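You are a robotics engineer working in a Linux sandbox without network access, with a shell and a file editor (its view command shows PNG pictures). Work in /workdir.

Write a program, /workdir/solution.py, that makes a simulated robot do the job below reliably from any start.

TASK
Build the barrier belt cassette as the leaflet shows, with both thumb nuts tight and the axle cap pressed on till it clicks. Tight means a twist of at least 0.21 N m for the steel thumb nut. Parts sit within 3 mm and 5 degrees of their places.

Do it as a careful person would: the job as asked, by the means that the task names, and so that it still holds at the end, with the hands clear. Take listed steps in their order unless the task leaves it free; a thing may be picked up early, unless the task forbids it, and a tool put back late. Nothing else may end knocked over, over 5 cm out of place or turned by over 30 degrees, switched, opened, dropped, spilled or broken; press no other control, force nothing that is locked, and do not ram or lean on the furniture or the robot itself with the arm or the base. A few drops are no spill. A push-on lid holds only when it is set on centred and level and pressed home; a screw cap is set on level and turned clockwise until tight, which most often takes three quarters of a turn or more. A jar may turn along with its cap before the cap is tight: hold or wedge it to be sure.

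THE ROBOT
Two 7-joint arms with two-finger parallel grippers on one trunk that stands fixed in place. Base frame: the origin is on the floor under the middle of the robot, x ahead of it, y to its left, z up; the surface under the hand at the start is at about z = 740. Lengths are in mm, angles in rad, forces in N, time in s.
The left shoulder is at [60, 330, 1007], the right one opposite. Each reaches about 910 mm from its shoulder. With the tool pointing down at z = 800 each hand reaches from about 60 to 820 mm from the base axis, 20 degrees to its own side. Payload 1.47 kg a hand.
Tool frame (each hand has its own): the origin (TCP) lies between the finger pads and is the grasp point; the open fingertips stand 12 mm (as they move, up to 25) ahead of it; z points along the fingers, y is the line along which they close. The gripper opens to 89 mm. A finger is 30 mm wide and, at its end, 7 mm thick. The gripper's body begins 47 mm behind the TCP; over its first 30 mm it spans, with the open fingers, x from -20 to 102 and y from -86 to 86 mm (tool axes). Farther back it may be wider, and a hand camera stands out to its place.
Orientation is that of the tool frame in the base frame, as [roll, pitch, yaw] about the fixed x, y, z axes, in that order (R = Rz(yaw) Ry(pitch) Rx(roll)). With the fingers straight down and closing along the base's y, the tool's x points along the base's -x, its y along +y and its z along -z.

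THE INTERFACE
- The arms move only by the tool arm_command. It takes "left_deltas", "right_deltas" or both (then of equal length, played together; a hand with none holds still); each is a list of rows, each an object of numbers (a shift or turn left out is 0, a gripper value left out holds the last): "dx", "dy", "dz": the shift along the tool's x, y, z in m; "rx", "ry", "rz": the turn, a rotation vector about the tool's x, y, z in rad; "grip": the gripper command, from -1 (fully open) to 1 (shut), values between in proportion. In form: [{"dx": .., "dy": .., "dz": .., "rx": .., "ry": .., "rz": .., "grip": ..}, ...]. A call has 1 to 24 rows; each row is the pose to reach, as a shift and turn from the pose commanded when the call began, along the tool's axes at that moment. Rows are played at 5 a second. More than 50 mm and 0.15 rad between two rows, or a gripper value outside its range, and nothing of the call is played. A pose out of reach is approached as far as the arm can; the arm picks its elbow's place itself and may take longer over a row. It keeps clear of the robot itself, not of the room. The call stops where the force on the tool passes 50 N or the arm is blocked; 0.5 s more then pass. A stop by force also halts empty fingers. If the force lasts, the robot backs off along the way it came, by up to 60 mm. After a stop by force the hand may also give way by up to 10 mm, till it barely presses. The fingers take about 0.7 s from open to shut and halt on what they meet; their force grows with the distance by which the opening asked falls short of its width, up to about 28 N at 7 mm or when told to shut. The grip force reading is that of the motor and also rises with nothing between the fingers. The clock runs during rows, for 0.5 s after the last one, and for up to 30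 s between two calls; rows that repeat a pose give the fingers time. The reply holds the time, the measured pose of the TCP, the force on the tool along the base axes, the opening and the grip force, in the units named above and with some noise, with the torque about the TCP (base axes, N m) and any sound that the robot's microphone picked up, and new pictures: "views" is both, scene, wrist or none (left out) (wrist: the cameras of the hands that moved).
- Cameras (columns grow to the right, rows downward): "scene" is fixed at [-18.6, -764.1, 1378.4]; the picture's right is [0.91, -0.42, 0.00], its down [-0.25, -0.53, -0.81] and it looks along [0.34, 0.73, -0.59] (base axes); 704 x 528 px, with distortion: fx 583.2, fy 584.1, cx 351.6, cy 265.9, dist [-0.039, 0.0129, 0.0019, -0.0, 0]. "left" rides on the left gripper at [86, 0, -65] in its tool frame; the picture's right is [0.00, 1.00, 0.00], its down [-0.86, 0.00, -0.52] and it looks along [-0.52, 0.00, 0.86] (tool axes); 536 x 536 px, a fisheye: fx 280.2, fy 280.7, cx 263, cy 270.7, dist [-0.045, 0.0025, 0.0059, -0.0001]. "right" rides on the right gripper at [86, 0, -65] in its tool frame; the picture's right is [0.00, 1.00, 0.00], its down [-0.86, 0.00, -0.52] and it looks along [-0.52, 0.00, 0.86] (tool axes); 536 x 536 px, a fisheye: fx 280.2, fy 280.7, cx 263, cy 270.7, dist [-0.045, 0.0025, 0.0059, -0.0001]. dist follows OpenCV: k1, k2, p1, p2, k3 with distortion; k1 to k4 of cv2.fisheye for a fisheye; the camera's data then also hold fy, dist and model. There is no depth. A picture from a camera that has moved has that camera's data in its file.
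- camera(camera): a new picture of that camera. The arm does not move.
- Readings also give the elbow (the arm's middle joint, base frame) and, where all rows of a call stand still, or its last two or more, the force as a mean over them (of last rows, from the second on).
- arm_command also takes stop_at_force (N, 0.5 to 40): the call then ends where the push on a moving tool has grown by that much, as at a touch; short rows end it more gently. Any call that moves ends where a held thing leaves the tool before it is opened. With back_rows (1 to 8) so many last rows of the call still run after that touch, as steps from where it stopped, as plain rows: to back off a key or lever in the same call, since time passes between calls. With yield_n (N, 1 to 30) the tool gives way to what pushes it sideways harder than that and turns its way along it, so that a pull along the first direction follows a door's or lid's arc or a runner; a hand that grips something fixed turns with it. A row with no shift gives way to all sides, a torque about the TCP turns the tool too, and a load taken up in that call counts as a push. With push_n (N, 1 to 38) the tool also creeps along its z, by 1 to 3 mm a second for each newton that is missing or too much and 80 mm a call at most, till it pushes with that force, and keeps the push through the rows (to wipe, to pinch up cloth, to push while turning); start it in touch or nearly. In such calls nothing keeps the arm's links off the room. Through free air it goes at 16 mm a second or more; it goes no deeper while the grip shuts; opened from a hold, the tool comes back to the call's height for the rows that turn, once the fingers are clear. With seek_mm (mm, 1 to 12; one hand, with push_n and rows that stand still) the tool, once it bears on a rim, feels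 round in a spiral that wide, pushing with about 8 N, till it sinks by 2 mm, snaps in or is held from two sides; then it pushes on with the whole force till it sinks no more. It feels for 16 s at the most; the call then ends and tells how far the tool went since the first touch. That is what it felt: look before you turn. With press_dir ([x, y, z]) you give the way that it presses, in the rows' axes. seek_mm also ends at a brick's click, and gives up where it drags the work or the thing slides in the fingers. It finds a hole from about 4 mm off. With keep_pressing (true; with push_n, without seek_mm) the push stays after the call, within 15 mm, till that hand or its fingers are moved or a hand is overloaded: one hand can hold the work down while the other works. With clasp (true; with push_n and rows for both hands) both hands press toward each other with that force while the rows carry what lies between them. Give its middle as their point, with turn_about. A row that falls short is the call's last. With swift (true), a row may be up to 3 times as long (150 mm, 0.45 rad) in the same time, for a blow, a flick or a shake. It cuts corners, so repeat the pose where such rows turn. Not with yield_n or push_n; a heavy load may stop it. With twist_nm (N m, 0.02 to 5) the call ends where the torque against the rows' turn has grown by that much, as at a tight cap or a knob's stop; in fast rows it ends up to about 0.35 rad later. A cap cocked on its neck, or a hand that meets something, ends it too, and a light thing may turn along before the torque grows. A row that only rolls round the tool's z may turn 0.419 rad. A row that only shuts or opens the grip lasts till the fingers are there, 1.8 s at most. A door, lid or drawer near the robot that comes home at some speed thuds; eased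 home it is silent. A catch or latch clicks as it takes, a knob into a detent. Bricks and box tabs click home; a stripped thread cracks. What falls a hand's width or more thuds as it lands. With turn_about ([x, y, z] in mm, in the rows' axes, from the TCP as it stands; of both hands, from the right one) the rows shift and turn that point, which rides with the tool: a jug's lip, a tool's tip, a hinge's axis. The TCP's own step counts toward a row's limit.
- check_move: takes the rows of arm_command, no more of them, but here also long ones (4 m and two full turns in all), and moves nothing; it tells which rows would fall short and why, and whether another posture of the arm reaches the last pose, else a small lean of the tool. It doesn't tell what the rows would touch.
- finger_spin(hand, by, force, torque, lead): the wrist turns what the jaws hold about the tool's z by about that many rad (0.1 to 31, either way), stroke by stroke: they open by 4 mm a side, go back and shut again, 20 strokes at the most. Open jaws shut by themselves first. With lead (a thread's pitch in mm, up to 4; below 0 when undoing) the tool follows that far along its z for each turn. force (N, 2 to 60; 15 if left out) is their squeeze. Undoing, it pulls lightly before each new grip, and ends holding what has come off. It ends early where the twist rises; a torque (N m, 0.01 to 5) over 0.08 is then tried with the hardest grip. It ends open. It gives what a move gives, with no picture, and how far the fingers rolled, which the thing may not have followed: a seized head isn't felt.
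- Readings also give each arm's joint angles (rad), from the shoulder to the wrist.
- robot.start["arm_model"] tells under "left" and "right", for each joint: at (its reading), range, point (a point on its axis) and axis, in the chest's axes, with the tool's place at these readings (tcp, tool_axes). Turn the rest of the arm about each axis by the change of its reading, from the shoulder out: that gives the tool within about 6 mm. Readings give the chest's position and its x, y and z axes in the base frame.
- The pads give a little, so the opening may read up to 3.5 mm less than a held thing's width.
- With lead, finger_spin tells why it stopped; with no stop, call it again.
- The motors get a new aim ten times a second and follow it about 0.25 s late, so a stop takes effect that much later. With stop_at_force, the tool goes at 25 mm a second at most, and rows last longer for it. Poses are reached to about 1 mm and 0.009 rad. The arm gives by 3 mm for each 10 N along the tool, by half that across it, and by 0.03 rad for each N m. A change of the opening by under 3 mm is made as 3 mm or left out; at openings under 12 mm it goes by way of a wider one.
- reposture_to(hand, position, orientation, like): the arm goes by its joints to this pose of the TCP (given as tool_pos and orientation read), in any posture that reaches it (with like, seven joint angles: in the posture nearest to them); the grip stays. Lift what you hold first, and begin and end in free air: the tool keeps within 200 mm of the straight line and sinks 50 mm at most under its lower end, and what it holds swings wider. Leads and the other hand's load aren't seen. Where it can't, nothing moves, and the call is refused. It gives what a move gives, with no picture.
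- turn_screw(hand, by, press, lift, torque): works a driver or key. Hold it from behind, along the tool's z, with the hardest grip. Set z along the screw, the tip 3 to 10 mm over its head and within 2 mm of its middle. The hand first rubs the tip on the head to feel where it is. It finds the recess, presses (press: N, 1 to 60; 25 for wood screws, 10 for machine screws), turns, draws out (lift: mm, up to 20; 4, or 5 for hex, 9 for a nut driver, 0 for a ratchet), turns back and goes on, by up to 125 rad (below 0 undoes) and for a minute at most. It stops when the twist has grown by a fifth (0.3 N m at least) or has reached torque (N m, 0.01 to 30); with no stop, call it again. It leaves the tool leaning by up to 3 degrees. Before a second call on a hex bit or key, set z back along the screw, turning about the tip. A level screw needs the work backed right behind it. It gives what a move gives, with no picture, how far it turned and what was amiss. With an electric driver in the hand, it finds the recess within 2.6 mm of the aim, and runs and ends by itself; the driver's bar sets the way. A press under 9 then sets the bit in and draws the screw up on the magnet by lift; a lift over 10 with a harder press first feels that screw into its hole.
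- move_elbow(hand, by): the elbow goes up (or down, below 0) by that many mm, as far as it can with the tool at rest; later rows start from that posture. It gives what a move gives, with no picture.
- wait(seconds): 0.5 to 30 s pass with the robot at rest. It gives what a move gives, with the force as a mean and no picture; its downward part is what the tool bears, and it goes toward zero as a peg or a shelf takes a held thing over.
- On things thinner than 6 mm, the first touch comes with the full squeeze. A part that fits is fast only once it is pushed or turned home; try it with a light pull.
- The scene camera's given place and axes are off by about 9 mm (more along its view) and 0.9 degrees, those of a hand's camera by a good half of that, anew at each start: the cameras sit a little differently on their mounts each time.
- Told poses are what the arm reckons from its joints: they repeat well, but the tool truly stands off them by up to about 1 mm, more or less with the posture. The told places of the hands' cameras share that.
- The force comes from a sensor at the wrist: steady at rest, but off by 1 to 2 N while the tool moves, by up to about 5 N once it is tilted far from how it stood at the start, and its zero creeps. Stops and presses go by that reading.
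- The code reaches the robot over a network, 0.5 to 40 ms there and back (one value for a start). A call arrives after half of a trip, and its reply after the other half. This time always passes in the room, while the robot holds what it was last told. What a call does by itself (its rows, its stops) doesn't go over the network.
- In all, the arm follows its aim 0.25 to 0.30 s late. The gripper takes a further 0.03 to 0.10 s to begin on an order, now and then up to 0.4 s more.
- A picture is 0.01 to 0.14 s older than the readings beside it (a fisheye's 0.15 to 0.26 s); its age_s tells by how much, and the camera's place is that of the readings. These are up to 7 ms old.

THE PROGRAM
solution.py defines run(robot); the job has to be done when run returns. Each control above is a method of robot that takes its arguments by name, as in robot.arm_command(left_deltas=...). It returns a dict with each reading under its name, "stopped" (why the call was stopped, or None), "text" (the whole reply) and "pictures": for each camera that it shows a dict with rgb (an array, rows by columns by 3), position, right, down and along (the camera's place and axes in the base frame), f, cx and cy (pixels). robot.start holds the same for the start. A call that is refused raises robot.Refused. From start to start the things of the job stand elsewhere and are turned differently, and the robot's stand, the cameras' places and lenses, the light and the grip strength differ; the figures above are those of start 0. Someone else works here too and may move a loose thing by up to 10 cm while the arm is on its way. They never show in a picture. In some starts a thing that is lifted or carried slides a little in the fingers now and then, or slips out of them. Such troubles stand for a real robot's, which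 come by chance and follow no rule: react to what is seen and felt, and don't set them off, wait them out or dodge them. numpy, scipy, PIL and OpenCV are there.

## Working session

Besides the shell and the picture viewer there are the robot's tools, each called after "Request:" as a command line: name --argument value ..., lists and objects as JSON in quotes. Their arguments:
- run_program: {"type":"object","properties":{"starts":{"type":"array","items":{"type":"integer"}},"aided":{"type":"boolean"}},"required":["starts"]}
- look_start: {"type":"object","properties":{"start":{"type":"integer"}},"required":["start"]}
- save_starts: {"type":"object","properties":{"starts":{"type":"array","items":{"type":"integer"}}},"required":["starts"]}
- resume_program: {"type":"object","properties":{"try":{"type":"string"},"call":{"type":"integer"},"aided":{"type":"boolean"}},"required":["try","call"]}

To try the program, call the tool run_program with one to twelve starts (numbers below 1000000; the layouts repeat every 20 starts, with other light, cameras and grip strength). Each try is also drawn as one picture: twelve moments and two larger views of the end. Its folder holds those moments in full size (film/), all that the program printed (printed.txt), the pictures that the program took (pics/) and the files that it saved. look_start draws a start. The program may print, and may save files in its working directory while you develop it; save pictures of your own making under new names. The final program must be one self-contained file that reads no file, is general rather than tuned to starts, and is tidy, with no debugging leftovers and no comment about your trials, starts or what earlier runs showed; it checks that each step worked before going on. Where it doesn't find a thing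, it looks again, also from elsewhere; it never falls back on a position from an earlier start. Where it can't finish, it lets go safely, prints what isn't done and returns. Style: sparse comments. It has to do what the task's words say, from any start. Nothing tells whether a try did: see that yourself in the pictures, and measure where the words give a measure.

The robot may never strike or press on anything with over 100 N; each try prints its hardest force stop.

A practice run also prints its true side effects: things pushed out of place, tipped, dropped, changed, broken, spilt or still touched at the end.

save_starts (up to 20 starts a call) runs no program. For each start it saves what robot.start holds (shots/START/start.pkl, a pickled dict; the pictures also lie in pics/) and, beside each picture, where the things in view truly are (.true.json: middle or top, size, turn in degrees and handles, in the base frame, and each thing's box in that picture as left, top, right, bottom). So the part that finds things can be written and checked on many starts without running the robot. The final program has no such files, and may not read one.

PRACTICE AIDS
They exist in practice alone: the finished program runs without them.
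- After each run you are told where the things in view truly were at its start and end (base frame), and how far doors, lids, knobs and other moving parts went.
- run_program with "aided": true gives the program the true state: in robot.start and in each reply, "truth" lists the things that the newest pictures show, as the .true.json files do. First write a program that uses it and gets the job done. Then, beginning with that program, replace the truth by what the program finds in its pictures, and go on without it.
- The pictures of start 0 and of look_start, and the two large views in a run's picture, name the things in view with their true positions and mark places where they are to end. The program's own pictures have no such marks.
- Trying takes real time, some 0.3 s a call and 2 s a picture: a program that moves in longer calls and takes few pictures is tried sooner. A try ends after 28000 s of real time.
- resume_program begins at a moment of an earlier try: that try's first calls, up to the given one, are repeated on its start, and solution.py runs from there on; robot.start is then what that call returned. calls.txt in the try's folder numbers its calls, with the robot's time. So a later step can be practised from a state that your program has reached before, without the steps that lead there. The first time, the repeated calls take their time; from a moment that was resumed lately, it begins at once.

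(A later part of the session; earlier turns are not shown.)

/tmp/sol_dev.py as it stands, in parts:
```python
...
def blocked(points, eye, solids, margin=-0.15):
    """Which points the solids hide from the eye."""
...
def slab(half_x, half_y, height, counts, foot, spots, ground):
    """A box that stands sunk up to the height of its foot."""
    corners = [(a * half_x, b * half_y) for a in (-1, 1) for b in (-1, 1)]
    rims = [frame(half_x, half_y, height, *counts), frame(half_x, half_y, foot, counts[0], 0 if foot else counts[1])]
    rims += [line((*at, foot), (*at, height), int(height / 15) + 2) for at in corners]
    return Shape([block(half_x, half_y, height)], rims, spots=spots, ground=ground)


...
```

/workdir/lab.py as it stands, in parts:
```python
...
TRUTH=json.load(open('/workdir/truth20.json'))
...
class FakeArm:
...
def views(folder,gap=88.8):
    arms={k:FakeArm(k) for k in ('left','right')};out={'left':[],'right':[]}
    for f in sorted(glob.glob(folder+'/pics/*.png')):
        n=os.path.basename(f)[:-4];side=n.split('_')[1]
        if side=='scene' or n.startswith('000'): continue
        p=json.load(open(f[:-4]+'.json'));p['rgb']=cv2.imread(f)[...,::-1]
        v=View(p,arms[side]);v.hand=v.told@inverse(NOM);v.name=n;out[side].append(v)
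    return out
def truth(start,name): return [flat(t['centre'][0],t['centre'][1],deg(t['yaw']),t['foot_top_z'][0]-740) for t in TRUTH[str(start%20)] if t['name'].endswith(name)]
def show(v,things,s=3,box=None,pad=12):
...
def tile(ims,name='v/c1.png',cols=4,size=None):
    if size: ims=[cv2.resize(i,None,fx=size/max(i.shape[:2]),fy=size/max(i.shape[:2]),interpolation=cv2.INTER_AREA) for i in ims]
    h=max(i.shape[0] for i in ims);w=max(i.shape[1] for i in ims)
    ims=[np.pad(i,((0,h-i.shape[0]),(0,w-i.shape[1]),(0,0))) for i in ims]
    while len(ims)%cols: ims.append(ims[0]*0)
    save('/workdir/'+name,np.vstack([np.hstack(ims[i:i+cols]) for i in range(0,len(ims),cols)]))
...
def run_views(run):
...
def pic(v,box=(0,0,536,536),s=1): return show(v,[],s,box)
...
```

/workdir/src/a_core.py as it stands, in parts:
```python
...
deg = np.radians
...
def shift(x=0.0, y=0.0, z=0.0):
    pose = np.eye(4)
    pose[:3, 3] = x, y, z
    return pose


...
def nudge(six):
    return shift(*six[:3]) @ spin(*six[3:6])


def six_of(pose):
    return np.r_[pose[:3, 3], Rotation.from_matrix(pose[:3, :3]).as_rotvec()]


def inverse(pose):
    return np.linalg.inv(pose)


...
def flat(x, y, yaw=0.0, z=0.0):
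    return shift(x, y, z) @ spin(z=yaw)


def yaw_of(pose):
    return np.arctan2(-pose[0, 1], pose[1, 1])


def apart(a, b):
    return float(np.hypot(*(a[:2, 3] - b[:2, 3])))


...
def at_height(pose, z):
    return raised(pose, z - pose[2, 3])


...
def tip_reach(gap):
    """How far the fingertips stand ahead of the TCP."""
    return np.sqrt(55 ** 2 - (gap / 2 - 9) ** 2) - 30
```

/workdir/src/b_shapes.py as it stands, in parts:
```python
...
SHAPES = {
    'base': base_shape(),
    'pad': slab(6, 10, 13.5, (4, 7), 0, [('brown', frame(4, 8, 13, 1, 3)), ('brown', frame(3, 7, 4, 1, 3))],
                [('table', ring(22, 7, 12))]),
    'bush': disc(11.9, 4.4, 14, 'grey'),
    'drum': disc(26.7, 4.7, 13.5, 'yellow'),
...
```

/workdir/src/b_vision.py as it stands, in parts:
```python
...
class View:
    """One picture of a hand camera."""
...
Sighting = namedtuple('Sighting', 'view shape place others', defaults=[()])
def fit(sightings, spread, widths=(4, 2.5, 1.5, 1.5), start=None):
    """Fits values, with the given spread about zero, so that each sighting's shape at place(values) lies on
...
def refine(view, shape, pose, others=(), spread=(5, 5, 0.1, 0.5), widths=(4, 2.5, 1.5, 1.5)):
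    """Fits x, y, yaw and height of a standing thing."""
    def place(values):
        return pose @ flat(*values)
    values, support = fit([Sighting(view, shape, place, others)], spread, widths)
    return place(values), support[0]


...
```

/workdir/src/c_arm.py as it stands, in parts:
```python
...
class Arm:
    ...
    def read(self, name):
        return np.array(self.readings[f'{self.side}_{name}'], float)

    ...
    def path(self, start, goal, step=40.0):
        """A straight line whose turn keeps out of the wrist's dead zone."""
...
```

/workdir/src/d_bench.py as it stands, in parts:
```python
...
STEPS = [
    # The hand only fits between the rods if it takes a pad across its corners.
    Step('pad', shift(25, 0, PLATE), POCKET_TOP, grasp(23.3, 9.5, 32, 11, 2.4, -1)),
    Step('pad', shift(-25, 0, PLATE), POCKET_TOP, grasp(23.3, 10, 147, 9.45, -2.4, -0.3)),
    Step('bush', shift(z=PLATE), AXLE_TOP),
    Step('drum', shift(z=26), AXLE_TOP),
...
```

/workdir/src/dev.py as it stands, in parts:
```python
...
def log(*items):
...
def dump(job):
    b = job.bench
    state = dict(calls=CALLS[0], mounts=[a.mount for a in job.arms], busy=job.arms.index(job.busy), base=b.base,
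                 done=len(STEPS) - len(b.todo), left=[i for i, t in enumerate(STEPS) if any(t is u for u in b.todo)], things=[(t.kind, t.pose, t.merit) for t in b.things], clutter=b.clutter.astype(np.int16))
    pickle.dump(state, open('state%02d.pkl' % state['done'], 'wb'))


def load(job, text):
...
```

```bash
cd /workdir && ./lg 017_start7 240 | tail -12; cat > t15.py <<'E'
from lab import *
for s in range(20):
    st=pickle.load(open(f'shots/{s}/start.pkl','rb'))
    T=TRUTH[str(s)]
    ys=[t['centre'][1] for t in T]; xs=[t['centre'][0] for t in T]
    lid=[t for t in T if 'lid' in t['name'] or 'top' in t['name']]
    print(s,np.round(st['left_tool_pos']),np.round(st['right_tool_pos']),'base',np.round(truth(s,'base')[0][:2,3]),'y',round(min(ys)),round(max(ys)),'x',round(min(xs)),round(max(xs)),[(t['name'],np.round(t['centre'][:2])) for t in lid])
print(sorted({t['name'] for T in TRUTH.values() for t in T}))
E
python3 t15.py; ls shots/16 shots/16/pics
```

```text
[66]     > arm_command head pan, tilt: [0.161, 0.991] {'head pan, tilt': [0.161, 0.991]}
[68]     > arm_command right hand out of reach, approached as far as the arm can: row 1 (row 1: the arm would meet the other arm; short by 6.0 mm and 0.017 rad) head pan, tilt: [0.161, 0.991] {'head pan, tilt': [0.161, 0.991]}
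[68]   trouble it did not get to the cassette (364.1 171.6 201.1 @125.2) 23.20 [0.22 0.18 0.14]
[69]     > arm_command head pan, tilt: [0.161, 0.991] {'head pan, tilt': [0.161, 0.991]}
[71]     > arm_command right hand out of reach, approached as far as the arm can: row 1 (row 1: the arm would meet the other arm; short by 6.0 mm and 0.017 rad) head pan, tilt: [0.161, 0.991] {'head pan, tilt': [0.161, 0.991]}
[71]   trouble it did not get to the cassette (364.1 171.6 201.1 @125.3) 23.20 [0.26 0.1  0.25]
[72]     > arm_command head pan, tilt: [0.161, 0.991] {'head pan, tilt': [0.161, 0.991]}
[73]   TROUBLE it does not go in (364.1 171.6 201.1 @125.3) 23.20 [-0.1 -0.2 -0.1]
[74]     > arm_command head pan, tilt: [0.161, 0.991] {'head pan, tilt': [0.161, 0.991]}
[75] Traceback (most recent call last):
<run_path>.Failed: it does not go in

0 [ 487.  364. 1069.] [463. -14. 997.] base [385.  31.] y -430 305 x 249 538 []
1 [ 367.  282. 1086.] [ 454.  -90. 1034.] base [504.  40.] y -381 281 x 239 549 []
2 [ 447.  118. 1056.] [ 500. -372.  991.] base [ 343. -160.] y -546 101 x 236 498 []
3 [ 454.  307. 1034.] [ 485. -114. 1057.] base [548.  37.] y -320 217 x 369 671 []
4 [ 448.  456. 1009.] [ 463.   -6. 1048.] base [356.  41.] y -387 269 x 212 551 []
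5 [ 419.  196. 1033.] [ 434. -160. 1027.] base [ 362. -212.] y -359 261 x 301 640 []
6 [ 382.  262. 1097.] [ 436. -154. 1013.] base [302. -49.] y -410 240 x 240 607 []
7 [ 407.  365. 1034.] [ 463.  -17. 1047.] base [400. 108.] y -345 336 x 301 573 []
8 [ 386.  255. 1078.] [ 456.  -78. 1050.] base [498.  49.] y -381 322 x 343 622 []
9 [ 380.   93. 1073.] [ 484. -241.  996.] base [ 522. -113.] y -580 233 x 270 566 []
10 [ 395.  240. 1043.] [550. -88. 997.] base [388.   0.] y -402 264 x 236 528 []
11 [ 422.  190. 1039.] [ 439. -146. 1044.] base [ 469. -107.] y -467 203 x 332 661 []
12 [ 417.  200. 1019.] [ 436. -156. 1005.] base [449. -19.] y -415 216 x 327 677 []
13 [ 405.  224. 1097.] [ 370. -128. 1087.] base [413. -92.] y -450 263 x 322 608 []
14 [ 439.  148. 1047.] [ 394. -245. 1079.] base [323. -75.] y -454 179 x 293 566 []
15 [ 425.  182. 1014.] [ 435. -158. 1021.] base [ 483. -117.] y -384 221 x 337 719 []
16 [ 362.  151. 1091.] [ 427. -180. 1033.] base [ 380. -125.] y -517 217 x 247 522 []
17 [ 410.  214. 1045.] [ 420. -192. 1075.] base [543. -56.] y -486 170 x 330 554 []
18 [ 548.  320. 1022.] [ 437. -153. 1031.] base [516. -51.] y -426 318 x 300 544 []
19 [ 418.  198. 1056.] [ 443. -135. 1020.] base [453. -49.] y -470 182 x 315 547 []
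['belt roller', 'brake pad', 'cassette base', 'corner pillar', 'nylon bush', 'red belt spool', 'spring drum', 'wall panel']
shots/16:
pics
start.pkl

shots/16/pics:
000_left.json
000_left.png
000_left.true.json
000_right.json
000_right.png
000_right.true.json
000_scene.json
000_scene.png
000_scene.true.json
```

```bash
cd /workdir && cat > t16.py <<'E'
from lab import *
ims=[]
for s in range(20):
    im=cv2.imread(f'shots/{s}/pics/000_scene.png')[...,::-1].copy()
    cv2.putText(im,str(s),(10,50),0,2,(255,0,255),4)
    ims.append(im)
tile(ims,cols=5,size=380)
E
python3 t16.py; python3 -c "
import pickle
st=pickle.load(open('/workdir/shots/16/start.pkl','rb'));print({k:(v if k not in('pictures','arm_model','text') else '..') for k,v in st.items()}); print(st['arm_model'].keys()); print(st['text'][-600:])"
```

```text
{'stopped': None, 'text': '..', 'time_s': 0.0, 'left_tool_pos': [361.6, 150.6, 1091.2], 'left_orientation': [-3.142, 0.0, -3.14], 'left_contact_force': [0.0, 0.0, 0.0], 'left_torque': [0.0, 0.0, 0.0], 'left_finger_gap': 88.9, 'left_grasp_force': 0.0, 'left_joint angles': [1.07, -0.475, -0.405, 2.094, -0.182, 1.491, -2.419], 'left_elbow': [34.0, 420.0, 1289.9], 'right_tool_pos': [426.8, -179.9, 1033.0], 'right_orientation': [-3.142, 0.0, 3.14], 'right_contact_force': [0.0, 0.0, 0.0], 'right_torque': [0.0, 0.0, 0.0], 'right_finger_gap': 88.9, 'right_grasp_force': 0.1, 'right_joint angles': [1.428, -0.468, -0.859, 2.124, -0.358, 1.349, -2.431], 'right_elbow': [85.0, -436.1, 1283.9], 'chest position': [-0.1, -0.0, 1007.1], 'chest axes': [[1.0, 0.0004, 0.0], [-0.0004, 1.0, 0.0], [0.0, 0.0, 1.0]], 'head pan, tilt': [-0.119, 1.054], 'pictures': '..', 'arm_model': '..'}
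dict_keys(['left', 'right'])
.0, 0.0]
left_finger_gap: 88.9
left_grasp_force: 0.0
left_joint angles: [1.07, -0.475, -0.405, 2.094, -0.182, 1.491, -2.419]
left_elbow: [34.0, 420.0, 1289.9]
right_tool_pos: [426.8, -179.9, 1033.0]
right_orientation: [-3.142, 0.0, 3.14]
right_contact_force: [0.0, 0.0, 0.0]
right_torque: [0.0, 0.0, 0.0]
right_finger_gap: 88.9
right_grasp_force: 0.1
right_joint angles: [1.428, -0.468, -0.859, 2.124, -0.358, 1.349, -2.431]
right_elbow: [85.0, -436.1, 1283.9]
chest position: [-0.1, -0.0, 1007.1]
chest axes: [[1.0, 0.0004, 0.0], [-0.0004, 1.0, 0.0], [0.0, 0.0, 1.0]]
head pan, tilt: [-0.119, 1.054]
```

View /workdir/v/c1.png

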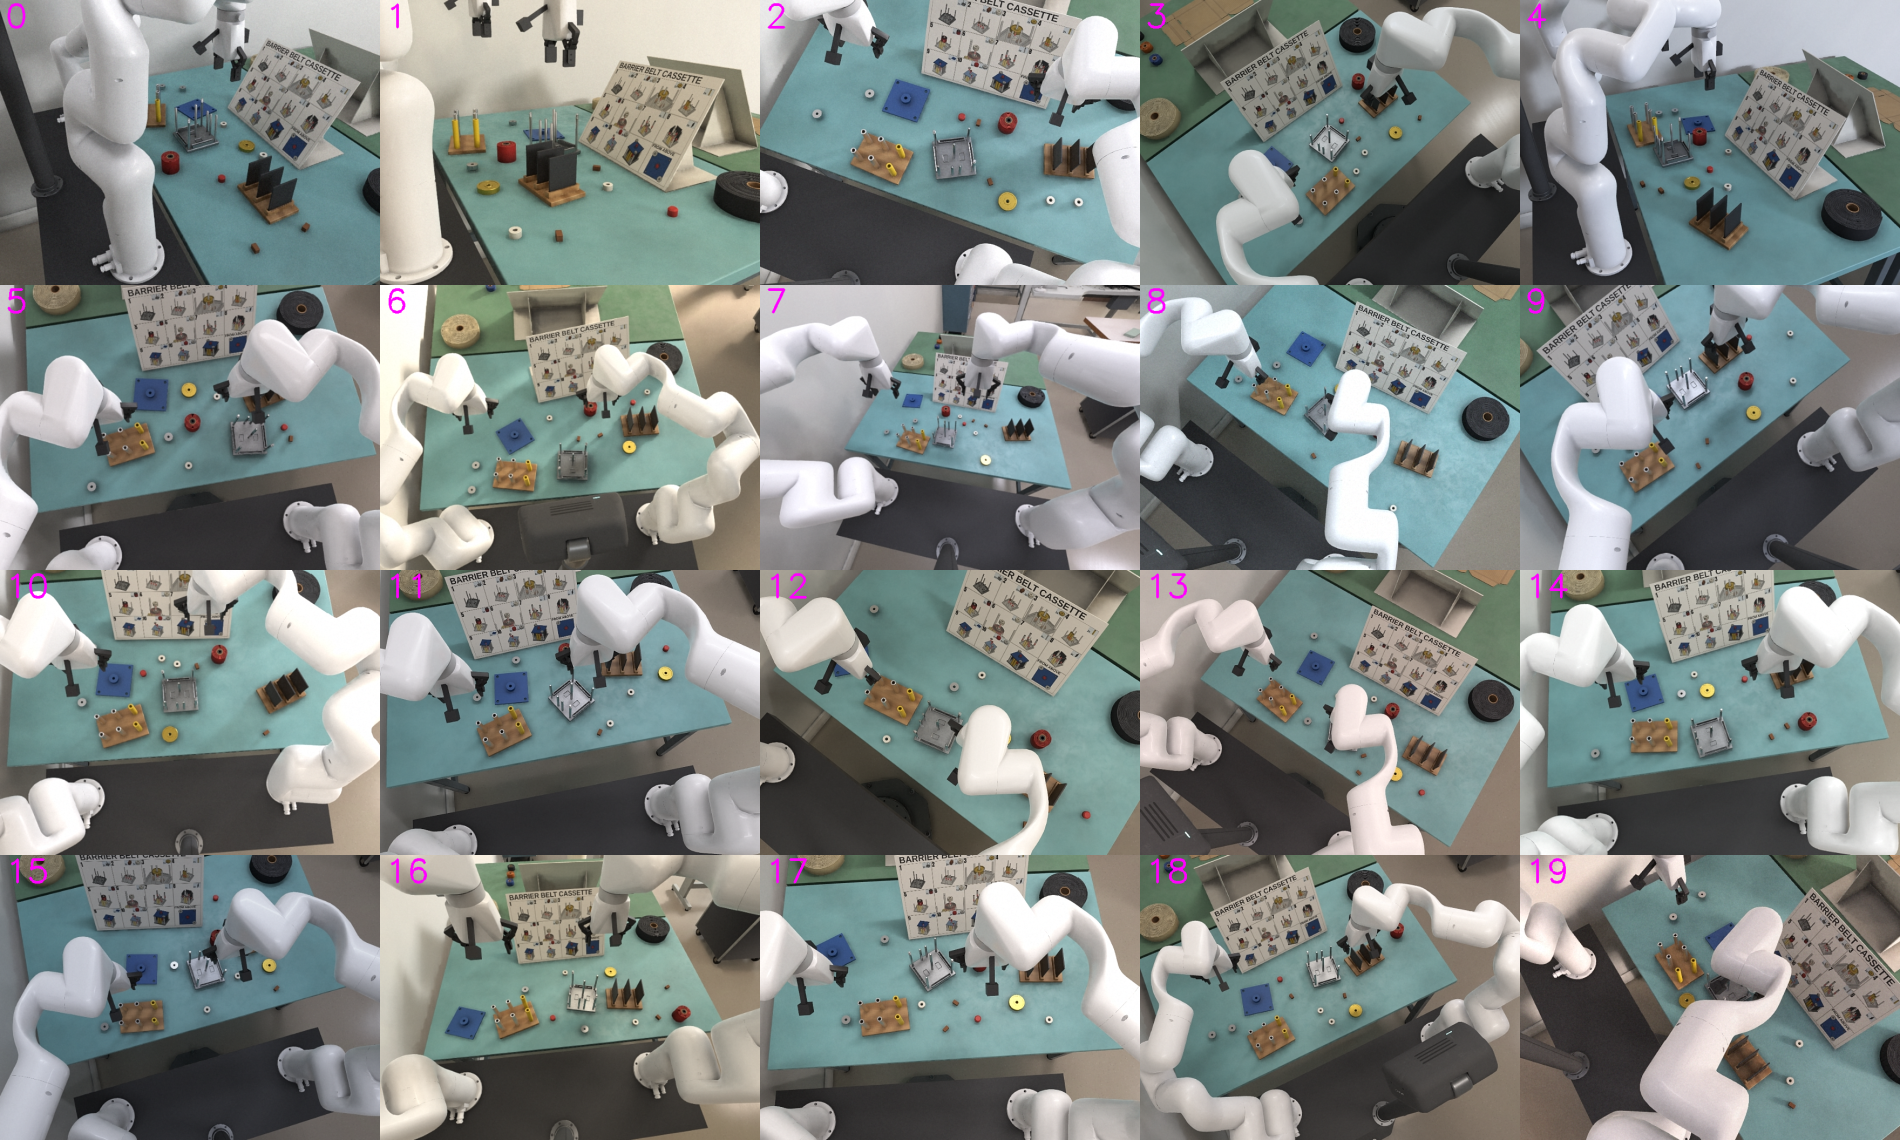

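```bash
cd /workdir && ./lg 018_start12 200 | grep -n "pad \[\|held\|gripped\|follow\|trouble\|seated"; ./lg 018_start16 200 | grep -n "pad \[\|held\|gripped\|follow\|trouble\|seated\|tap"; cat > t17.py <<'E'
from lab import *
V=run_views('018_start12');print(list(V))
E
python3 t17.py
```

```text
5:[51] 0 pad [25.  0.] right (372.4 -403.1 0.0 @117.3) rolls [162. 186.] 75.40
6:[57]   follow (373.2 -402.3 -0.0 @120.7) 0.87 0.96
7:[60]   follow (372.6 -402.2 -0.1 @119.7) 0.69 1.00
8:[62]   gripped 23.20 [0.2 0.  1.8]
9:[67]   held [ 1.   -0.16  0.02  0.   -0.05  0.8 ] [0.46]
16:[83]   seated (-0.2 -1.2 -1.9 @0.3) 0.88 0.99
18:[83] 1 pad [-25.   0.] right (481.0 -123.5 0.0 @-3.7) rolls [117. 303.] 128.10
19:[88]   follow (481.1 -123.8 -0.0 @-5.0) 0.92 1.00
20:[91]   follow (481.1 -123.3 -0.1 @-6.7) 0.49 1.00
21:[93]   gripped 23.20 [0.5 0.  0.7]
22:[99]   held [-0.17 -0.36  0.01  0.   -0.01 -0.6 ] [0.39]
48:[150]   trouble it does not go in (475.4 -14.5 49.6 @-20.0) 23.20 [ 0.04  0.1  -4.25]
49:[157]   held [-0.05 -0.12  0.01 -0.01 -0.01 -0.19] [0.39]
79:[212]   trouble it does not go in (475.2 -14.5 49.2 @-20.5) 23.20 [ 1.55  0.86 -4.37]
80:[219]   held [ 0.09 -0.07  0.01 -0.01 -0.01  0.23] [0.39]
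106:[270]   trouble it does not go in (475.3 -14.7 49.2 @-20.4) 23.20 [ 0.33  0.44 -2.36]
6:[51] 0 pad [25.  0.] right (399.2 -516.6 0.0 @24.4) rolls [ 85. 260.] 74.80
8:[57]   follow (399.9 -517.0 -0.0 @25.4) 0.95 1.00
9:[60]   follow (400.0 -516.4 -0.1 @23.4) 0.85 1.00
10:[62]   gripped 23.10 [ 0.1 -0.1  0.7]
11:[68]   held [-0.23 -0.49  0.01  0.02 -0.   -0.3 ] [0.29]
14:[75]   tap 0 0 1.20 [-0.38  0.2   2.87] hover [-0.28 -0.27  0.26] 0.03 F [-0.25 -2.07 -4.66] T [ 0.04  0.02 -0.  ]
16:[79]   tap 0 0 1.20 [0.68 0.22 3.44] hover [-0.25  0.04  0.15] 0.03 F [ 1.65 -1.28 -4.32] T [-0.02  0.08 -0.01]
18:[83]   tap 0.60 0 1.20 [0.51 0.85 3.41] hover [-0.2  -0.24  0.38] 0.02 F [ 0.61 -1.93 -6.33] T [0.06 0.03 0.  ]
20:[87]   tap -0.60 0 1.20 [-0.17 -0.07  2.69] hover [-0.44 -0.34  0.13] 0.06 F [ 0.96 -1.96 -4.63] T [ 0.05 -0.03  0.03]
22:[91]   tap 0 0.60 1.20 [0.43 1.03 3.5 ] hover [-0.26 -0.28  0.17] 0.03 F [ 1.08 -1.78 -5.54] T [ 0.03  0.03 -0.01]
24:[95]   tap 0 -0.60 1.20 [-0.2  -0.74  2.66] hover [-0.41 -0.12  0.13] 0.06 F [ 0.02 -0.62 -1.91] T [-0.01 -0.08 -0.01]
25:[96]   tap 0 -0.60 2.40 [-0.23 -0.68  2.66] hover [-0.41 -0.12  0.13] 0.06 F [-0.59 -3.38 -7.  ] T [ 0.03 -0.13  0.01]
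27:[100]   tap 1.20 0 1.20 [1.06 1.16 3.64] hover [-0.39 -0.12  0.03] 0.06 F [-0.01 -1.52 -4.84] T [ 0.04 -0.02 -0.  ]
29:[104]   tap -1.20 0 1.20 [-0.68  0.1   2.56] hover [-0.43 -0.11  0.23] 0.05 F [ 0.34 -1.06 -1.12] T [ 0.03 -0.02  0.01]
30:[105]   tap -1.20 0 2.40 [-0.63  0.02  2.3 ] hover [-0.43 -0.11  0.23] 0.05 F [ 1.95 -1.34 -0.57] T [ 0.07 -0.06  0.01]
31:[106]   tap -1.20 0 3.60 [-1.18 -0.16 -0.42] hover [-0.43 -0.11  0.23] 0.05 F [ 0.88 -1.13 -0.39] T [ 0.02  0.02 -0.01]
33:[113]   seated (-0.0 -0.3 -1.2 @0.5) 0.72 1.00
35:[113] 1 pad [-25.   0.] right (258.9 -425.2 0.0 @-60.8) rolls [111.   9.] 156.20
36:[118]   follow (259.0 -425.3 -0.0 @-61.7) 0.92 1.00
37:[121]   follow (259.0 -425.3 0.0 @-61.7) 0.00 0.00
42:[129] 1 pad [-25.   0.] right (204.4 -491.2 0.0 @-59.1) rolls [135.   9.] 173.20
43:[133]   follow (204.9 -492.0 -0.0 @-59.2) 0.92 1.00
44:[136]   follow (205.6 -490.9 -0.2 @-58.9) 0.82 0.98
45:[138]   gripped 23.10 [0.1 0.  0.4]
46:[143]   held [-0.06  0.16  0.02  0.   -0.03 -0.37] [0.37]
49:[150]   tap 0 0 1.20 [-0.55  0.17  1.86] hover [0.06 0.21 0.12] -0.01 F [-1.   -0.03 -0.47] T [-0.04 -0.04 -0.02]
50:[151]   tap 0 0 2.40 [-0.33  0.73  0.96] hover [0.06 0.21 0.12] -0.01 F [-1.95  1.5  -0.96] T [-0.06 -0.05 -0.03]
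51:[152]   tap 0 0 3.60 [-0.34  0.31 -0.54] hover [0.06 0.21 0.12] -0.01 F [-2.53  1.6  -1.36] T [-0.05 -0.1  -0.04]
53:[159]   seated (0.2 -0.3 -1.7 @-0.0) 0.89 1.00
56:[164]   follow (522.4 -65.6 0.0 @90.0) 1.00 1.00
57:[167]   follow (522.5 -65.4 -0.0 @90.0) 0.88 1.00
58:[169]   gripped 22.80 [ 0.2 -0.3  0.9]
59:[175]   held [ 0.09 -0.24 -0.    0.01 -0.05  0.  ] [0.77]
[5, 8, 11, 14, 18, 21, 24, 27, 32, 35, 38, 42, 45, 48, 51, 57, 60, 67, 73, 78, 83, 88, 91, 99, 105, 109, 113, 117, 121, 125, 129, 133, 137, 141, 145, 149, 152, 157, 163, 167, 172, 176, 180, 184, 189, 193, 197, 201, 206, 210, 214, 219, 225, 229, 233, 237, 241, 245, 249, 253, 257, 261, 265, 269, 272, 276]
```

```bash
cd /workdir && cat > t17.py <<'E'
from lab import *
ims=[]
for r,cs in (('018_start12',(57,60,67,73)),('018_start12',(88,91,99,105)),('018_start16',(57,60,68,74))):
    V=run_views(r)
    for c in cs:
        v=V[c]
        ims.append(pic(v,(190,210,340,360) if c not in (57,88) else (190,130,340,280),3))
tile(ims,cols=4)
E
python3 t17.py
```

```text
(no output)
```

View /workdir/v/c1.png

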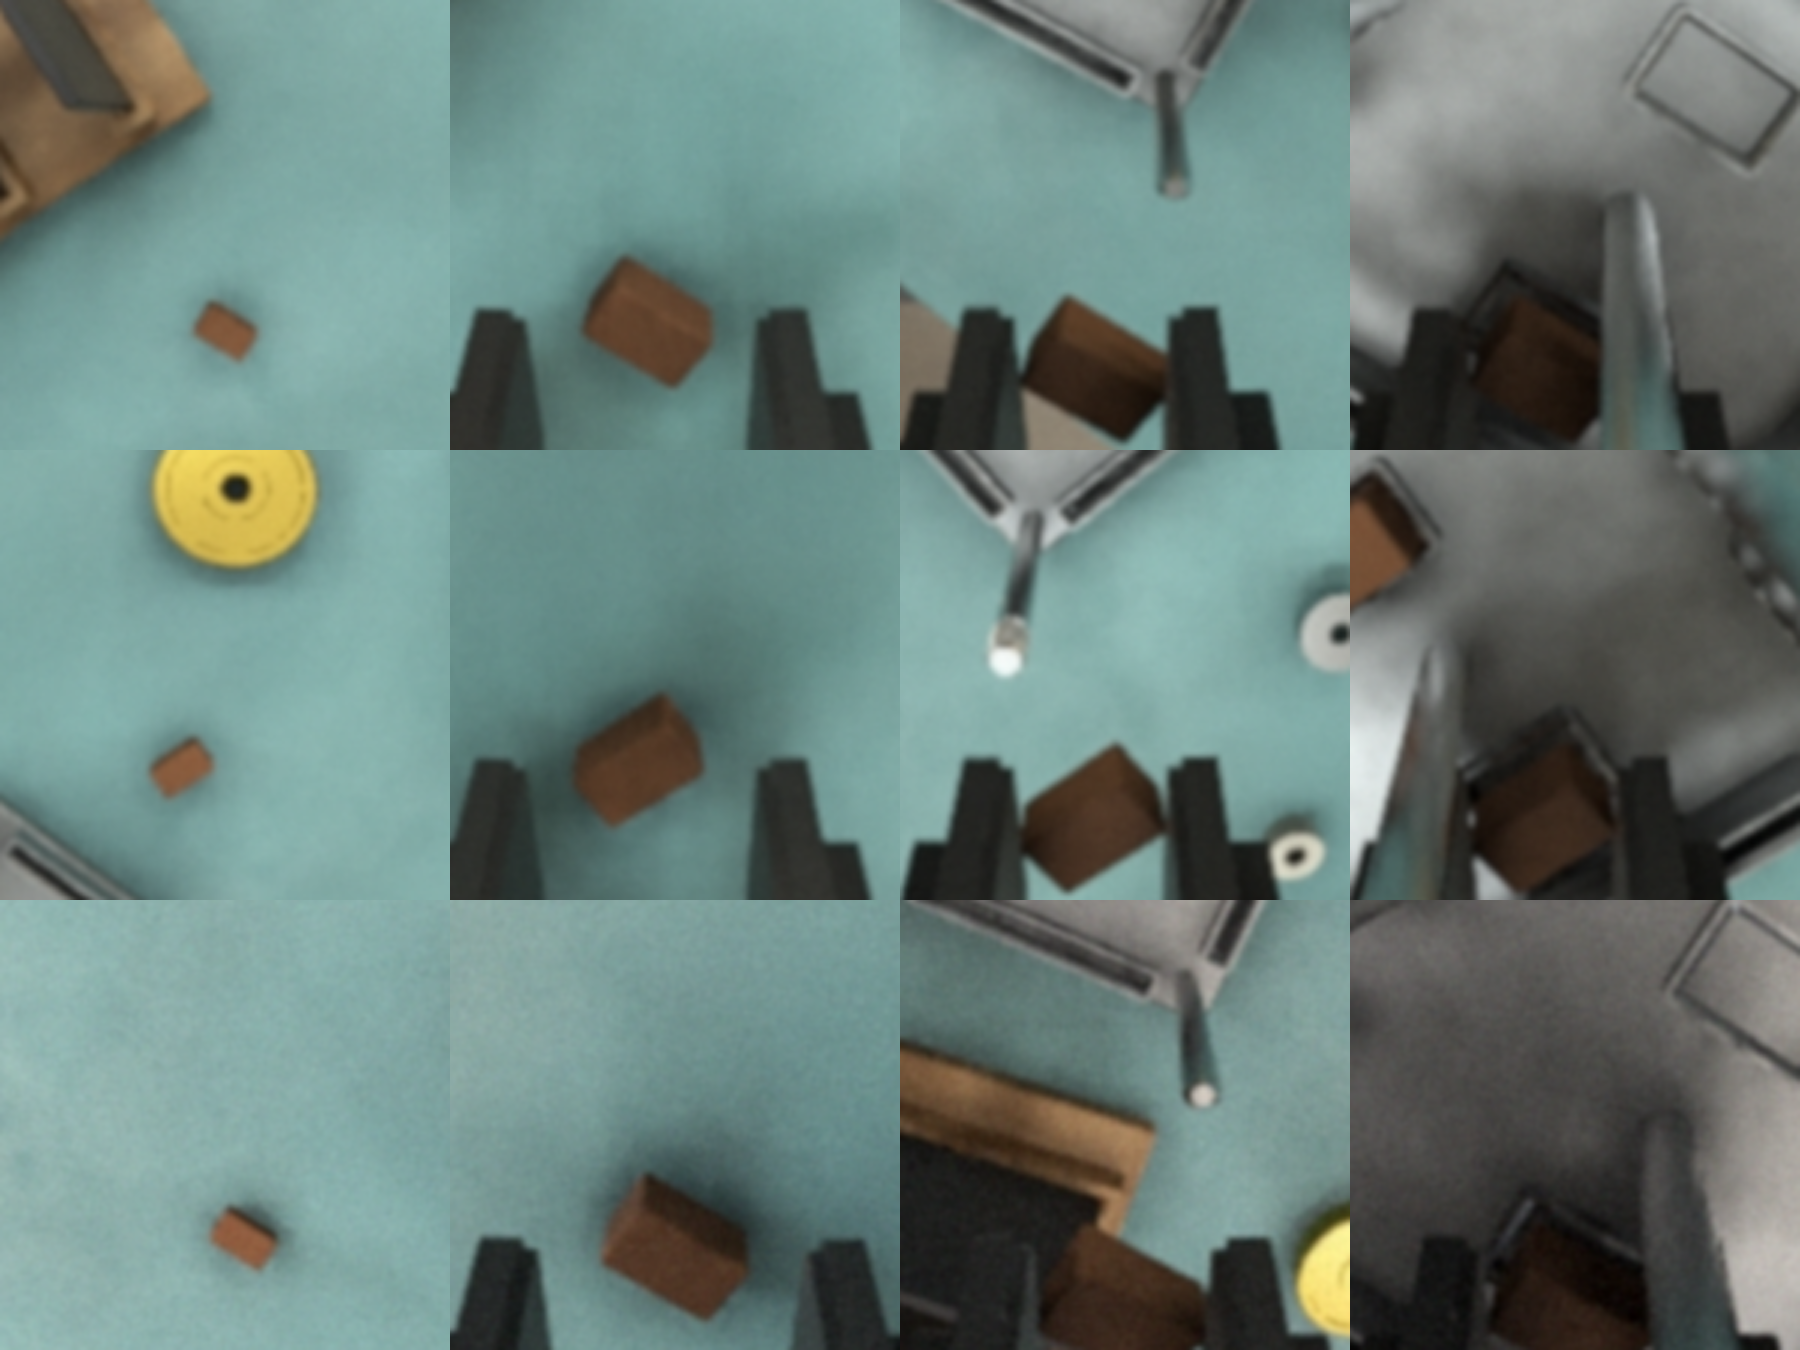

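```bash
cd /workdir && cat > t18.py <<'E'
from lab import *
import re
def padcases(pattern='01[78]_start*'):
    out=[]
    for folder in sorted(glob.glob('runs/'+pattern)):
        r=os.path.basename(folder); L=open(folder+'/log.txt').read().split('\n')
        V=None;cur=None
        for l in L:
            m=re.match(r'\[(\d+)\] \d+ (\w+) \[\s*(\S+)',l)
            if m: cur=dict(run=r,sign=float(m.group(3)),follow=[]) if m.group(2)=='pad' else None
            if cur is None: continue
            m=re.match(r'\[(\d+)\]   follow \((\S+) (\S+) (\S+) @(\S+)\) (\S+)',l)
            if m: cur['follow'].append((int(m.group(1)),flat(float(m.group(2)),float(m.group(3)),deg(float(m.group(5)))),float(m.group(6))))
            m=re.match(r'\[(\d+)\]   held',l)
            if m and 'held' not in cur:
                if V is None:
                    meta=[eval(l) for l in open(folder+'/views.txt')]
                    files=[f for f in sorted(glob.glob(folder+'/pics/*.png')) if not os.path.basename(f).startswith('000')][-len(meta):]
                    V={m[0]:(m,f) for m,f in zip(meta,files)}
                def mk(c):
                    (call,side,gap,pose,mount),f=V[c]
                    a=FakeArm(side);a.gap=gap;a.pose=np.array(pose);a.mount=np.array(mount)
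                    p=json.load(open(f[:-4]+'.json'));p['rgb']=cv2.imread(f)[...,::-1]
                    return View(p,a)
                cur['held']=mk(int(m.group(1)));cur['views']=[mk(c) for c,_,_ in cur['follow']]
                s=int(r.split('start')[1]);p=cur['follow'][-1][1]
                t=min(truth(s,'brake pad'),key=lambda t:apart(t,p));cur['true']=t if apart(t,p)<6 else None
                out.append(cur)
    return out
if __name__=='__main__':
    C=padcases();ims=[]
    for c in C:
        if c['true'] is None: continue
        e=lambda p:(np.degrees(yaw_of(p)-yaw_of(c['true']))+90)%180-90
        print(c['run'],c['sign'],[(round(e(p),1),s) for _,p,s in c['follow']],(c['follow'][-1][1]-c['true'])[:2,3])
        if len(ims)<16: ims.append(show(c['views'][1],[(SHAPES['pad'],c['follow'][1][1])],6,pad=8))
    tile(ims,cols=4)
E
python3 t18.py
```

```text
018_start10 25.0 [(np.float64(0.2), 1.0), (np.float64(0.1), 0.72)] [ 0.6 -0.9]
018_start10 -25.0 [(np.float64(-0.9), 0.97), (np.float64(0.4), 0.79)] [ 0.6 -0.5]
018_start11 25.0 [(np.float64(-0.7), 0.97), (np.float64(-0.8), 0.92)] [-0.2  0.4]
018_start11 -25.0 [(np.float64(-1.1), 0.95), (np.float64(0.6), 0.85)] [-0.3  0.3]
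018_start12 25.0 [(np.float64(3.7), 0.87), (np.float64(2.7), 0.69)] [0.6 0.8]
018_start12 -25.0 [(np.float64(-2.0), 0.92), (np.float64(-3.7), 0.49)] [0.1 0.7]
018_start13 -25.0 [(np.float64(-1.1), 0.97), (np.float64(0.3), 0.85)] [0.9 0.2]
018_start13 25.0 [(np.float64(-0.9), 0.97), (np.float64(1.0), 0.61)] [ 0.7 -0.8]
018_start14 -25.0 [(np.float64(-1.6), 0.92), (np.float64(0.6), 0.77)] [1.2 0.1]
018_start14 25.0 [(np.float64(-0.4), 0.92), (np.float64(-0.5), 0.77)] [ 1.  -0.2]
018_start15 25.0 [(np.float64(0.8), 1.0), (np.float64(2.0), 0.62)] [-0.7  0.5]
018_start15 -25.0 [(np.float64(-1.5), 1.0), (np.float64(-0.6), 0.67)] [-0.2 -0.4]
018_start16 25.0 [(np.float64(0.4), 0.95), (np.float64(-1.6), 0.85)] [0.  0.6]
018_start3 25.0 [(np.float64(0.8), 1.0), (np.float64(1.3), 0.51)] [ 0.4 -0.2]
018_start3 -25.0 [(np.float64(-0.9), 0.92), (np.float64(0.8), 0.56)] [-0.7 -0.9]
018_start4 25.0 [(np.float64(0.7), 0.95), (np.float64(-1.8), 0.72)] [-0.1 -0.3]
018_start4 -25.0 [(np.float64(0.0), 0.92), (np.float64(-0.5), 0.79)] [-1.6  0. ]
018_start7 25.0 [(np.float64(0.6), 1.0), (np.float64(0.4), 0.69)] [0.3 0.1]
018_start7 -25.0 [(np.float64(-1.4), 0.92), (np.float64(-0.2), 0.92)] [-0.3 -0.7]
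```

View /workdir/v/c1.png

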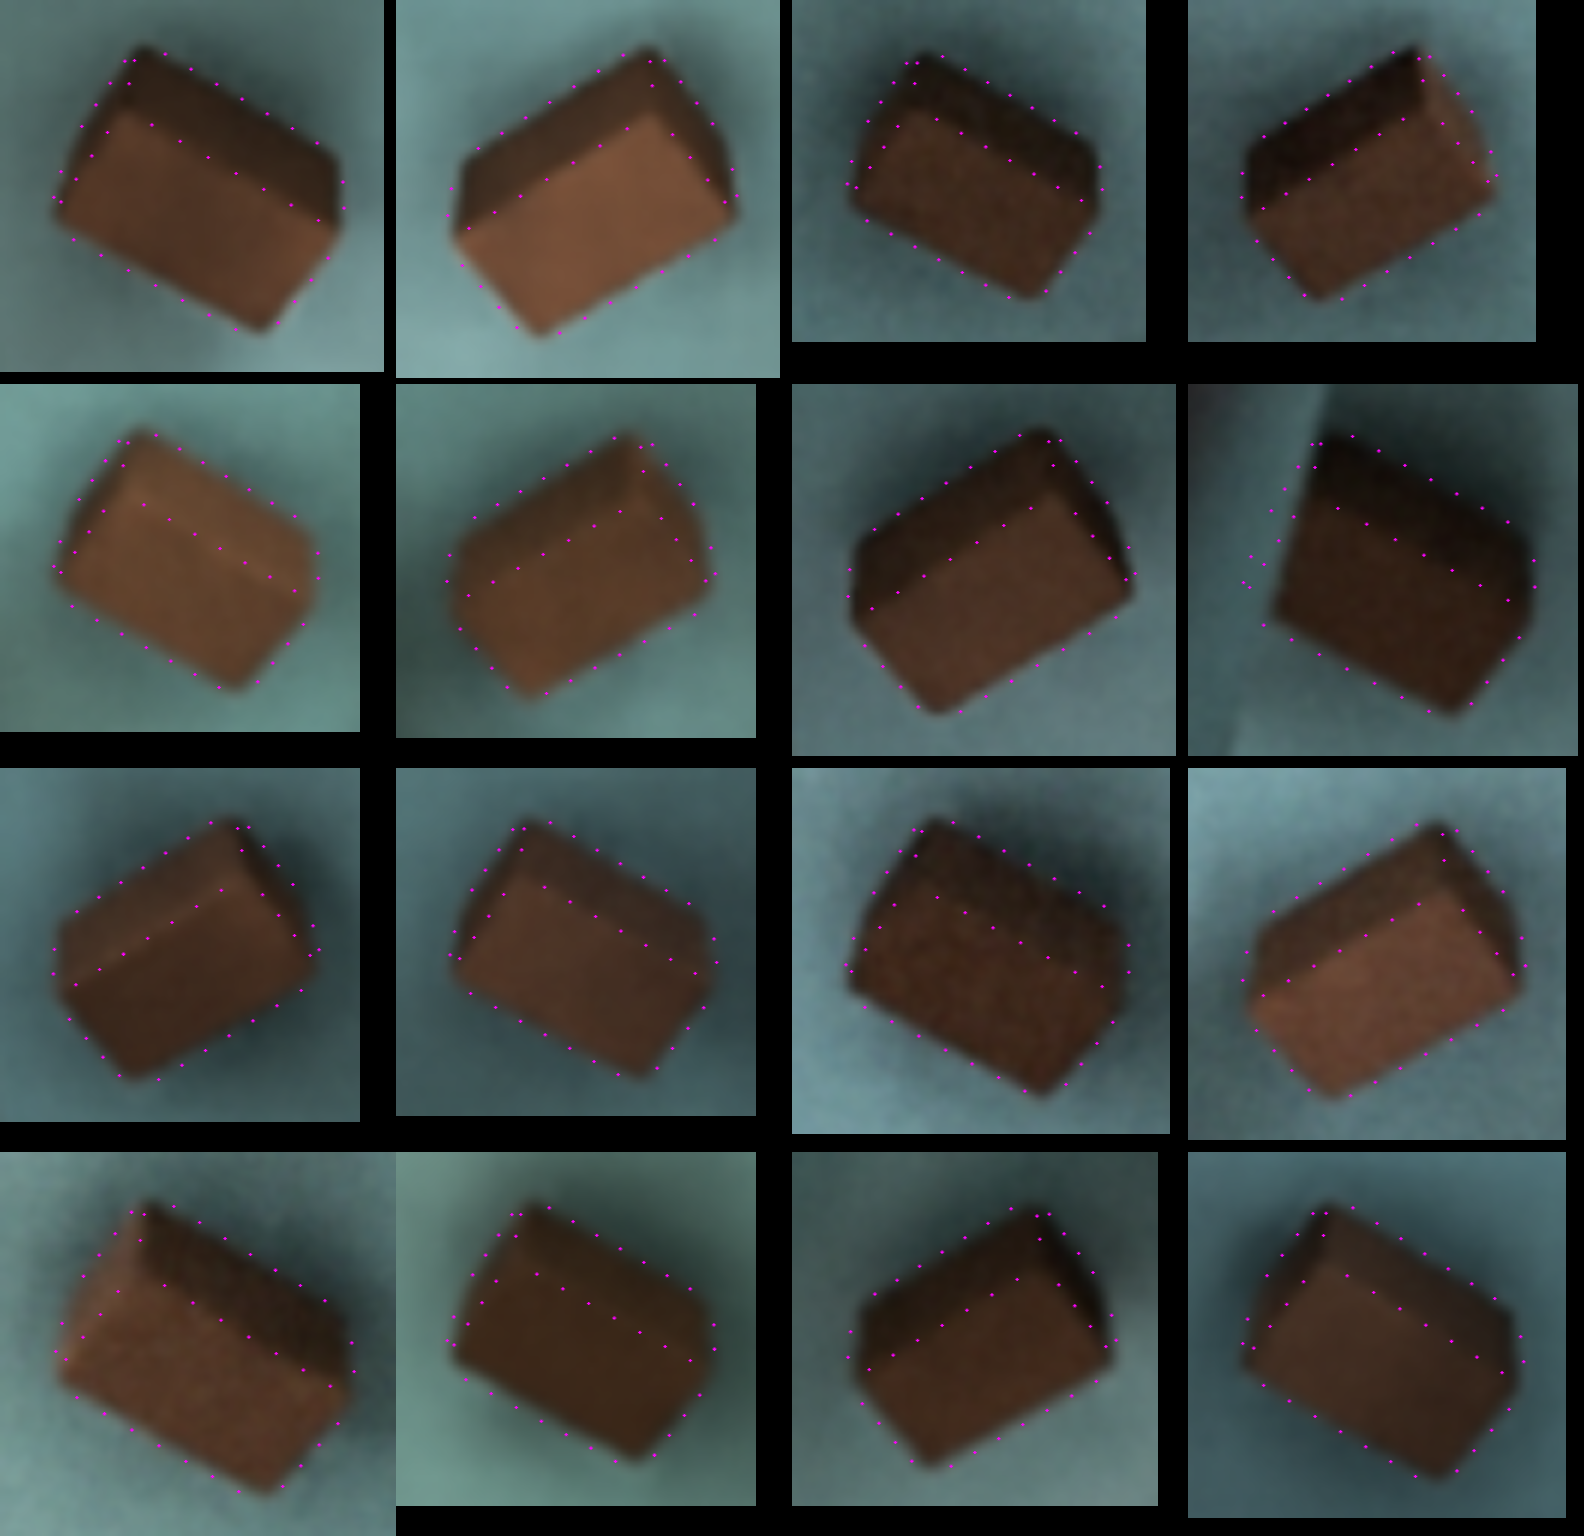

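```bash
cd /workdir && cat > t19.py <<'E'
from t18 import *
C=padcases('01[478]_start*');C=[c for c in C if c['true'] is not None and len(c['views'])==2]
pickle.dump(C,open('/tmp/pads.pkl','wb'));print(len(C))
E
python3 t19.py; cat > t20.py <<'E'
from lab import *
C=pickle.load(open('/tmp/pads.pkl','rb'))
class Outline(Shape):
    def edges(self,eye):
        e=np.vstack(self.rims);ray=e[:,:3]-eye
        n=np.cross(e[:,3:],ray);n*=0.3/np.linalg.norm(n,axis=1,keepdims=True)
        return e[~np.all([blocked(e[:,:3]+s*n+ray,eye,self.solids,0) for s in(-2,2)],0)]
def mk(hx,hy,h,cls=Outline,counts=(5,9)):
    s=slab(hx,hy,h,counts,0,[],[]);return cls(s.solids,s.rims)
err=lambda p,c:(np.degrees(yaw_of(p)-yaw_of(c['true']))+90)%180-90
def test(name,shape,sp=0.3):
    out=[]
    for k in (0,1):
        R=[refine(c['views'][k],shape,at_height(c['follow'][k][1],0),spread=(3,3,0.1,sp)) for c in C]
        E=np.array([err(p,c) for (p,s),c in zip(R,C)]);sg=np.sign([c['sign'] for c in C])
        out.append('rms %.2f max %.1f bias %.2f %.2f sup %.2f'%(E.std(),np.abs(E).max(),E[sg>0].mean(),E[sg<0].mean(),np.mean([s for p,s in R])))
    print(name,out)
if __name__=='__main__':
    test('old',SHAPES['pad'])
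    for d in ((6,10,13.5),(6,10,14),(5.8,9.8,13.5),(5.7,9.7,14),(5.7,9.7,13),(5.5,9.5,13.5)): test(d,mk(*d))
    # size
    for k in (0,1):
      A=[]
      for c in C:
        p=at_height(c['follow'][k][1],0)
        val,sup=fit([Sighting(c['views'][k],mk(5.8,9.8,13.5),lambda v:p@flat(*v[:3])@np.diag([1+v[3]/5.8,1+v[4]/9.8,1+v[5]/13.5,1]))],(2,2,.1,1,1,2))
        A.append(np.r_[val[3:]+(5.8,9.8,13.5),sup,err(p@flat(*val[:3]),c)])
      print(np.median(A,0),np.std(A,0))
E
python3 t20.py
```

```text
19
old ['rms 1.51 max 3.8 bias 0.94 -1.41 sup 0.95', 'rms 1.54 max 2.7 bias 0.40 0.13 sup 0.72']
(6, 10, 13.5) ['rms 0.85 max 2.7 bias 0.18 -0.43 sup 1.00', 'rms 0.92 max 2.1 bias 0.44 0.05 sup 0.88']
(6, 10, 14) ['rms 0.96 max 3.1 bias 0.16 -0.43 sup 1.00', 'rms 1.30 max 3.3 bias 0.50 0.24 sup 0.67']
(5.8, 9.8, 13.5) ['rms 0.62 max 1.3 bias 0.07 -0.48 sup 1.00', 'rms 0.38 max 0.7 bias -0.04 -0.18 sup 0.99']
(5.7, 9.7, 14) ['rms 0.58 max 1.3 bias 0.11 -0.43 sup 1.00', 'rms 0.43 max 1.0 bias -0.19 -0.13 sup 0.98']
(5.7, 9.7, 13) ['rms 0.59 max 1.2 bias 0.10 -0.47 sup 1.00', 'rms 0.41 max 0.8 bias -0.05 -0.25 sup 0.98']
(5.5, 9.5, 13.5) ['rms 0.57 max 1.4 bias 0.18 -0.47 sup 1.00', 'rms 0.42 max 0.8 bias -0.01 -0.29 sup 0.97']
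[ 5.73  9.89 13.87  1.   -0.23] [0.06 0.08 0.2  0.   0.55]
[ 5.67  9.77 13.49  1.   -0.22] [0.07 0.1  0.22 0.04 0.41]
```

```bash
cd /workdir && cat > t21.py <<'E'
from t20 import *
sh=mk(5.7,9.8,13.5);ims=[]
for c in C:
    v=c['held'];hold=STEPS[0 if c['sign']>0 else 1].hold;held=inverse(hold.tool)
    pivot=shift(z=tip_reach(v.gap)-5);mv=lambda x:pivot@nudge(x)@inverse(pivot)@held
    o=[]
    for sp in ((1.2,.5,.1,.003,.005,.03),(1.2,.5,1,.003,.05,.05)):
        val,sup=fit([Sighting(v,sh,lambda x:v.hand@mv(x))],sp);o+=[val*(1,1,1,57,57,57),sup]
    p=refine(c['views'][1],sh,at_height(c['follow'][1][1],0),spread=(3,3,.1,.3))[0]
    d=inverse(c['follow'][1][1]@hold.tool)@p@hold.tool
    print(c['run'][4:],c['sign'],*o,'pre',six_of(d)[[0,1,5]]*(1,1,57))
    ims.append(show(v,[(sh,v.hand@mv(val))],5,pad=8))
tile(ims[:20],cols=5)
E
python3 t21.py
```

```text
start10 25.0 [ 0.32  0.05  0.01  0.02 -0.04  0.1 ] [1.] [ 0.34  0.03  0.12  0.02 -0.72 -0.04] [1.] pre [0.24 0.09 0.03]
start10 -25.0 [-0.07 -0.65  0.01  0.01 -0.03  0.15] [1.] [-0.06 -0.64  0.09  0.02 -0.55  0.32] [1.] pre [0.2  0.22 0.53]
start11 25.0 [ 0.07  0.01  0.02  0.01 -0.07 -0.32] [1.] [-0.08 -0.    0.45  0.01 -1.41 -0.95] [1.] pre [ 0.08  0.09 -0.55]
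start11 -25.0 [ 0.4  -0.09  0.01  0.   -0.02  0.34] [0.97] [ 0.19 -0.06  0.33  0.   -0.32  0.63] [0.97] pre [ 0.22 -0.2   1.1 ]
start12 25.0 [ 0.47  0.55  0.02 -0.01 -0.05  0.14] [0.63] [-0.07  0.37  1.42 -0.02 -3.66  1.39] [1.] pre [ 0.12 -0.12  2.14]
start12 -25.0 [-0.5  -0.2   0.02  0.01 -0.06 -1.14] [0.83] [-0.57 -0.16  0.84  0.02 -3.61 -2.77] [1.] pre [-0.2   0.12 -3.44]
start13 -25.0 [-0.05  0.13 -0.   -0.01 -0.01 -0.41] [1.] [ 0.12  0.13 -0.13 -0.01 -0.35 -0.37] [1.] pre [ 0.27 -0.1   0.34]
start13 25.0 [ 1.84  0.17  0.04 -0.01 -0.05  0.3 ] [1.] [ 1.11  0.14  0.81 -0.    0.1   0.47] [1.] pre [0.04 0.19 1.18]
start14 -25.0 [-0.31 -0.16  0.02 -0.   -0.09  0.39] [1.] [-0.32 -0.11  0.46 -0.   -2.16  1.21] [1.] pre [ 0.22 -0.16  1.13]
start14 25.0 [ 0.39 -0.11  0.01  0.01 -0.05  0.08] [0.75] [ 0.17 -0.1   0.41  0.01 -0.91 -0.31] [0.75] pre [-0.03 -0.05 -0.23]
start15 25.0 [-0.34  0.46  0.02 -0.02 -0.08  1.02] [0.97] [-0.41  0.47  0.44 -0.01 -1.92  1.77] [1.] pre [-0.09 -0.06  1.69]
start15 -25.0 [-0.9   0.31  0.03 -0.01 -0.09 -0.53] [0.97] [-1.02  0.33  0.71 -0.01 -2.94  0.02] [1.] pre [-0.28  0.1  -0.43]
start16 25.0 [-0.03 -0.55  0.01  0.02 -0.03 -0.54] [0.86] [-0.17 -0.51  0.39  0.03 -1.36 -1.38] [0.86] pre [ 0.15  0.08 -1.13]
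start3 25.0 [ 0.27  0.26  0.03 -0.   -0.08 -0.28] [0.93] [-0.05  0.3   0.99 -0.   -3.13 -0.17] [0.97] pre [0.17 0.15 0.5 ]
start3 -25.0 [ 0.32 -0.97  0.02  0.02 -0.05  0.2 ] [0.86] [-0.09 -0.91  0.99  0.02 -1.78  1.34] [0.97] pre [0.07 0.08 1.1 ]
start4 25.0 [-0.22 -0.25  0.02  0.01 -0.07 -0.72] [0.96] [-0.24 -0.29  0.32  0.02 -1.45 -1.19] [0.97] pre [ 0.11 -0.07 -1.12]
start4 -25.0 [ 2.99  0.38  0.04 -0.02 -0.03 -0.14] [0.86] [ 1.39  0.55  1.82 -0.01 -0.08 -0.51] [0.97] pre [-0.03  0.11 -0.72]
start7 25.0 [ 0.94 -0.02  0.02  0.02 -0.04 -0.19] [1.] [ 0.65 -0.04  0.45  0.02 -0.61 -0.36] [1.] pre [-0.12 -0.14  0.09]
start7 -25.0 [ 1.06 -0.06  0.03 -0.   -0.07 -0.16] [1.] [ 0.44 -0.05  0.89  0.   -0.82  0.03] [1.] pre [ 0.27 -0.07  0.2 ]
```

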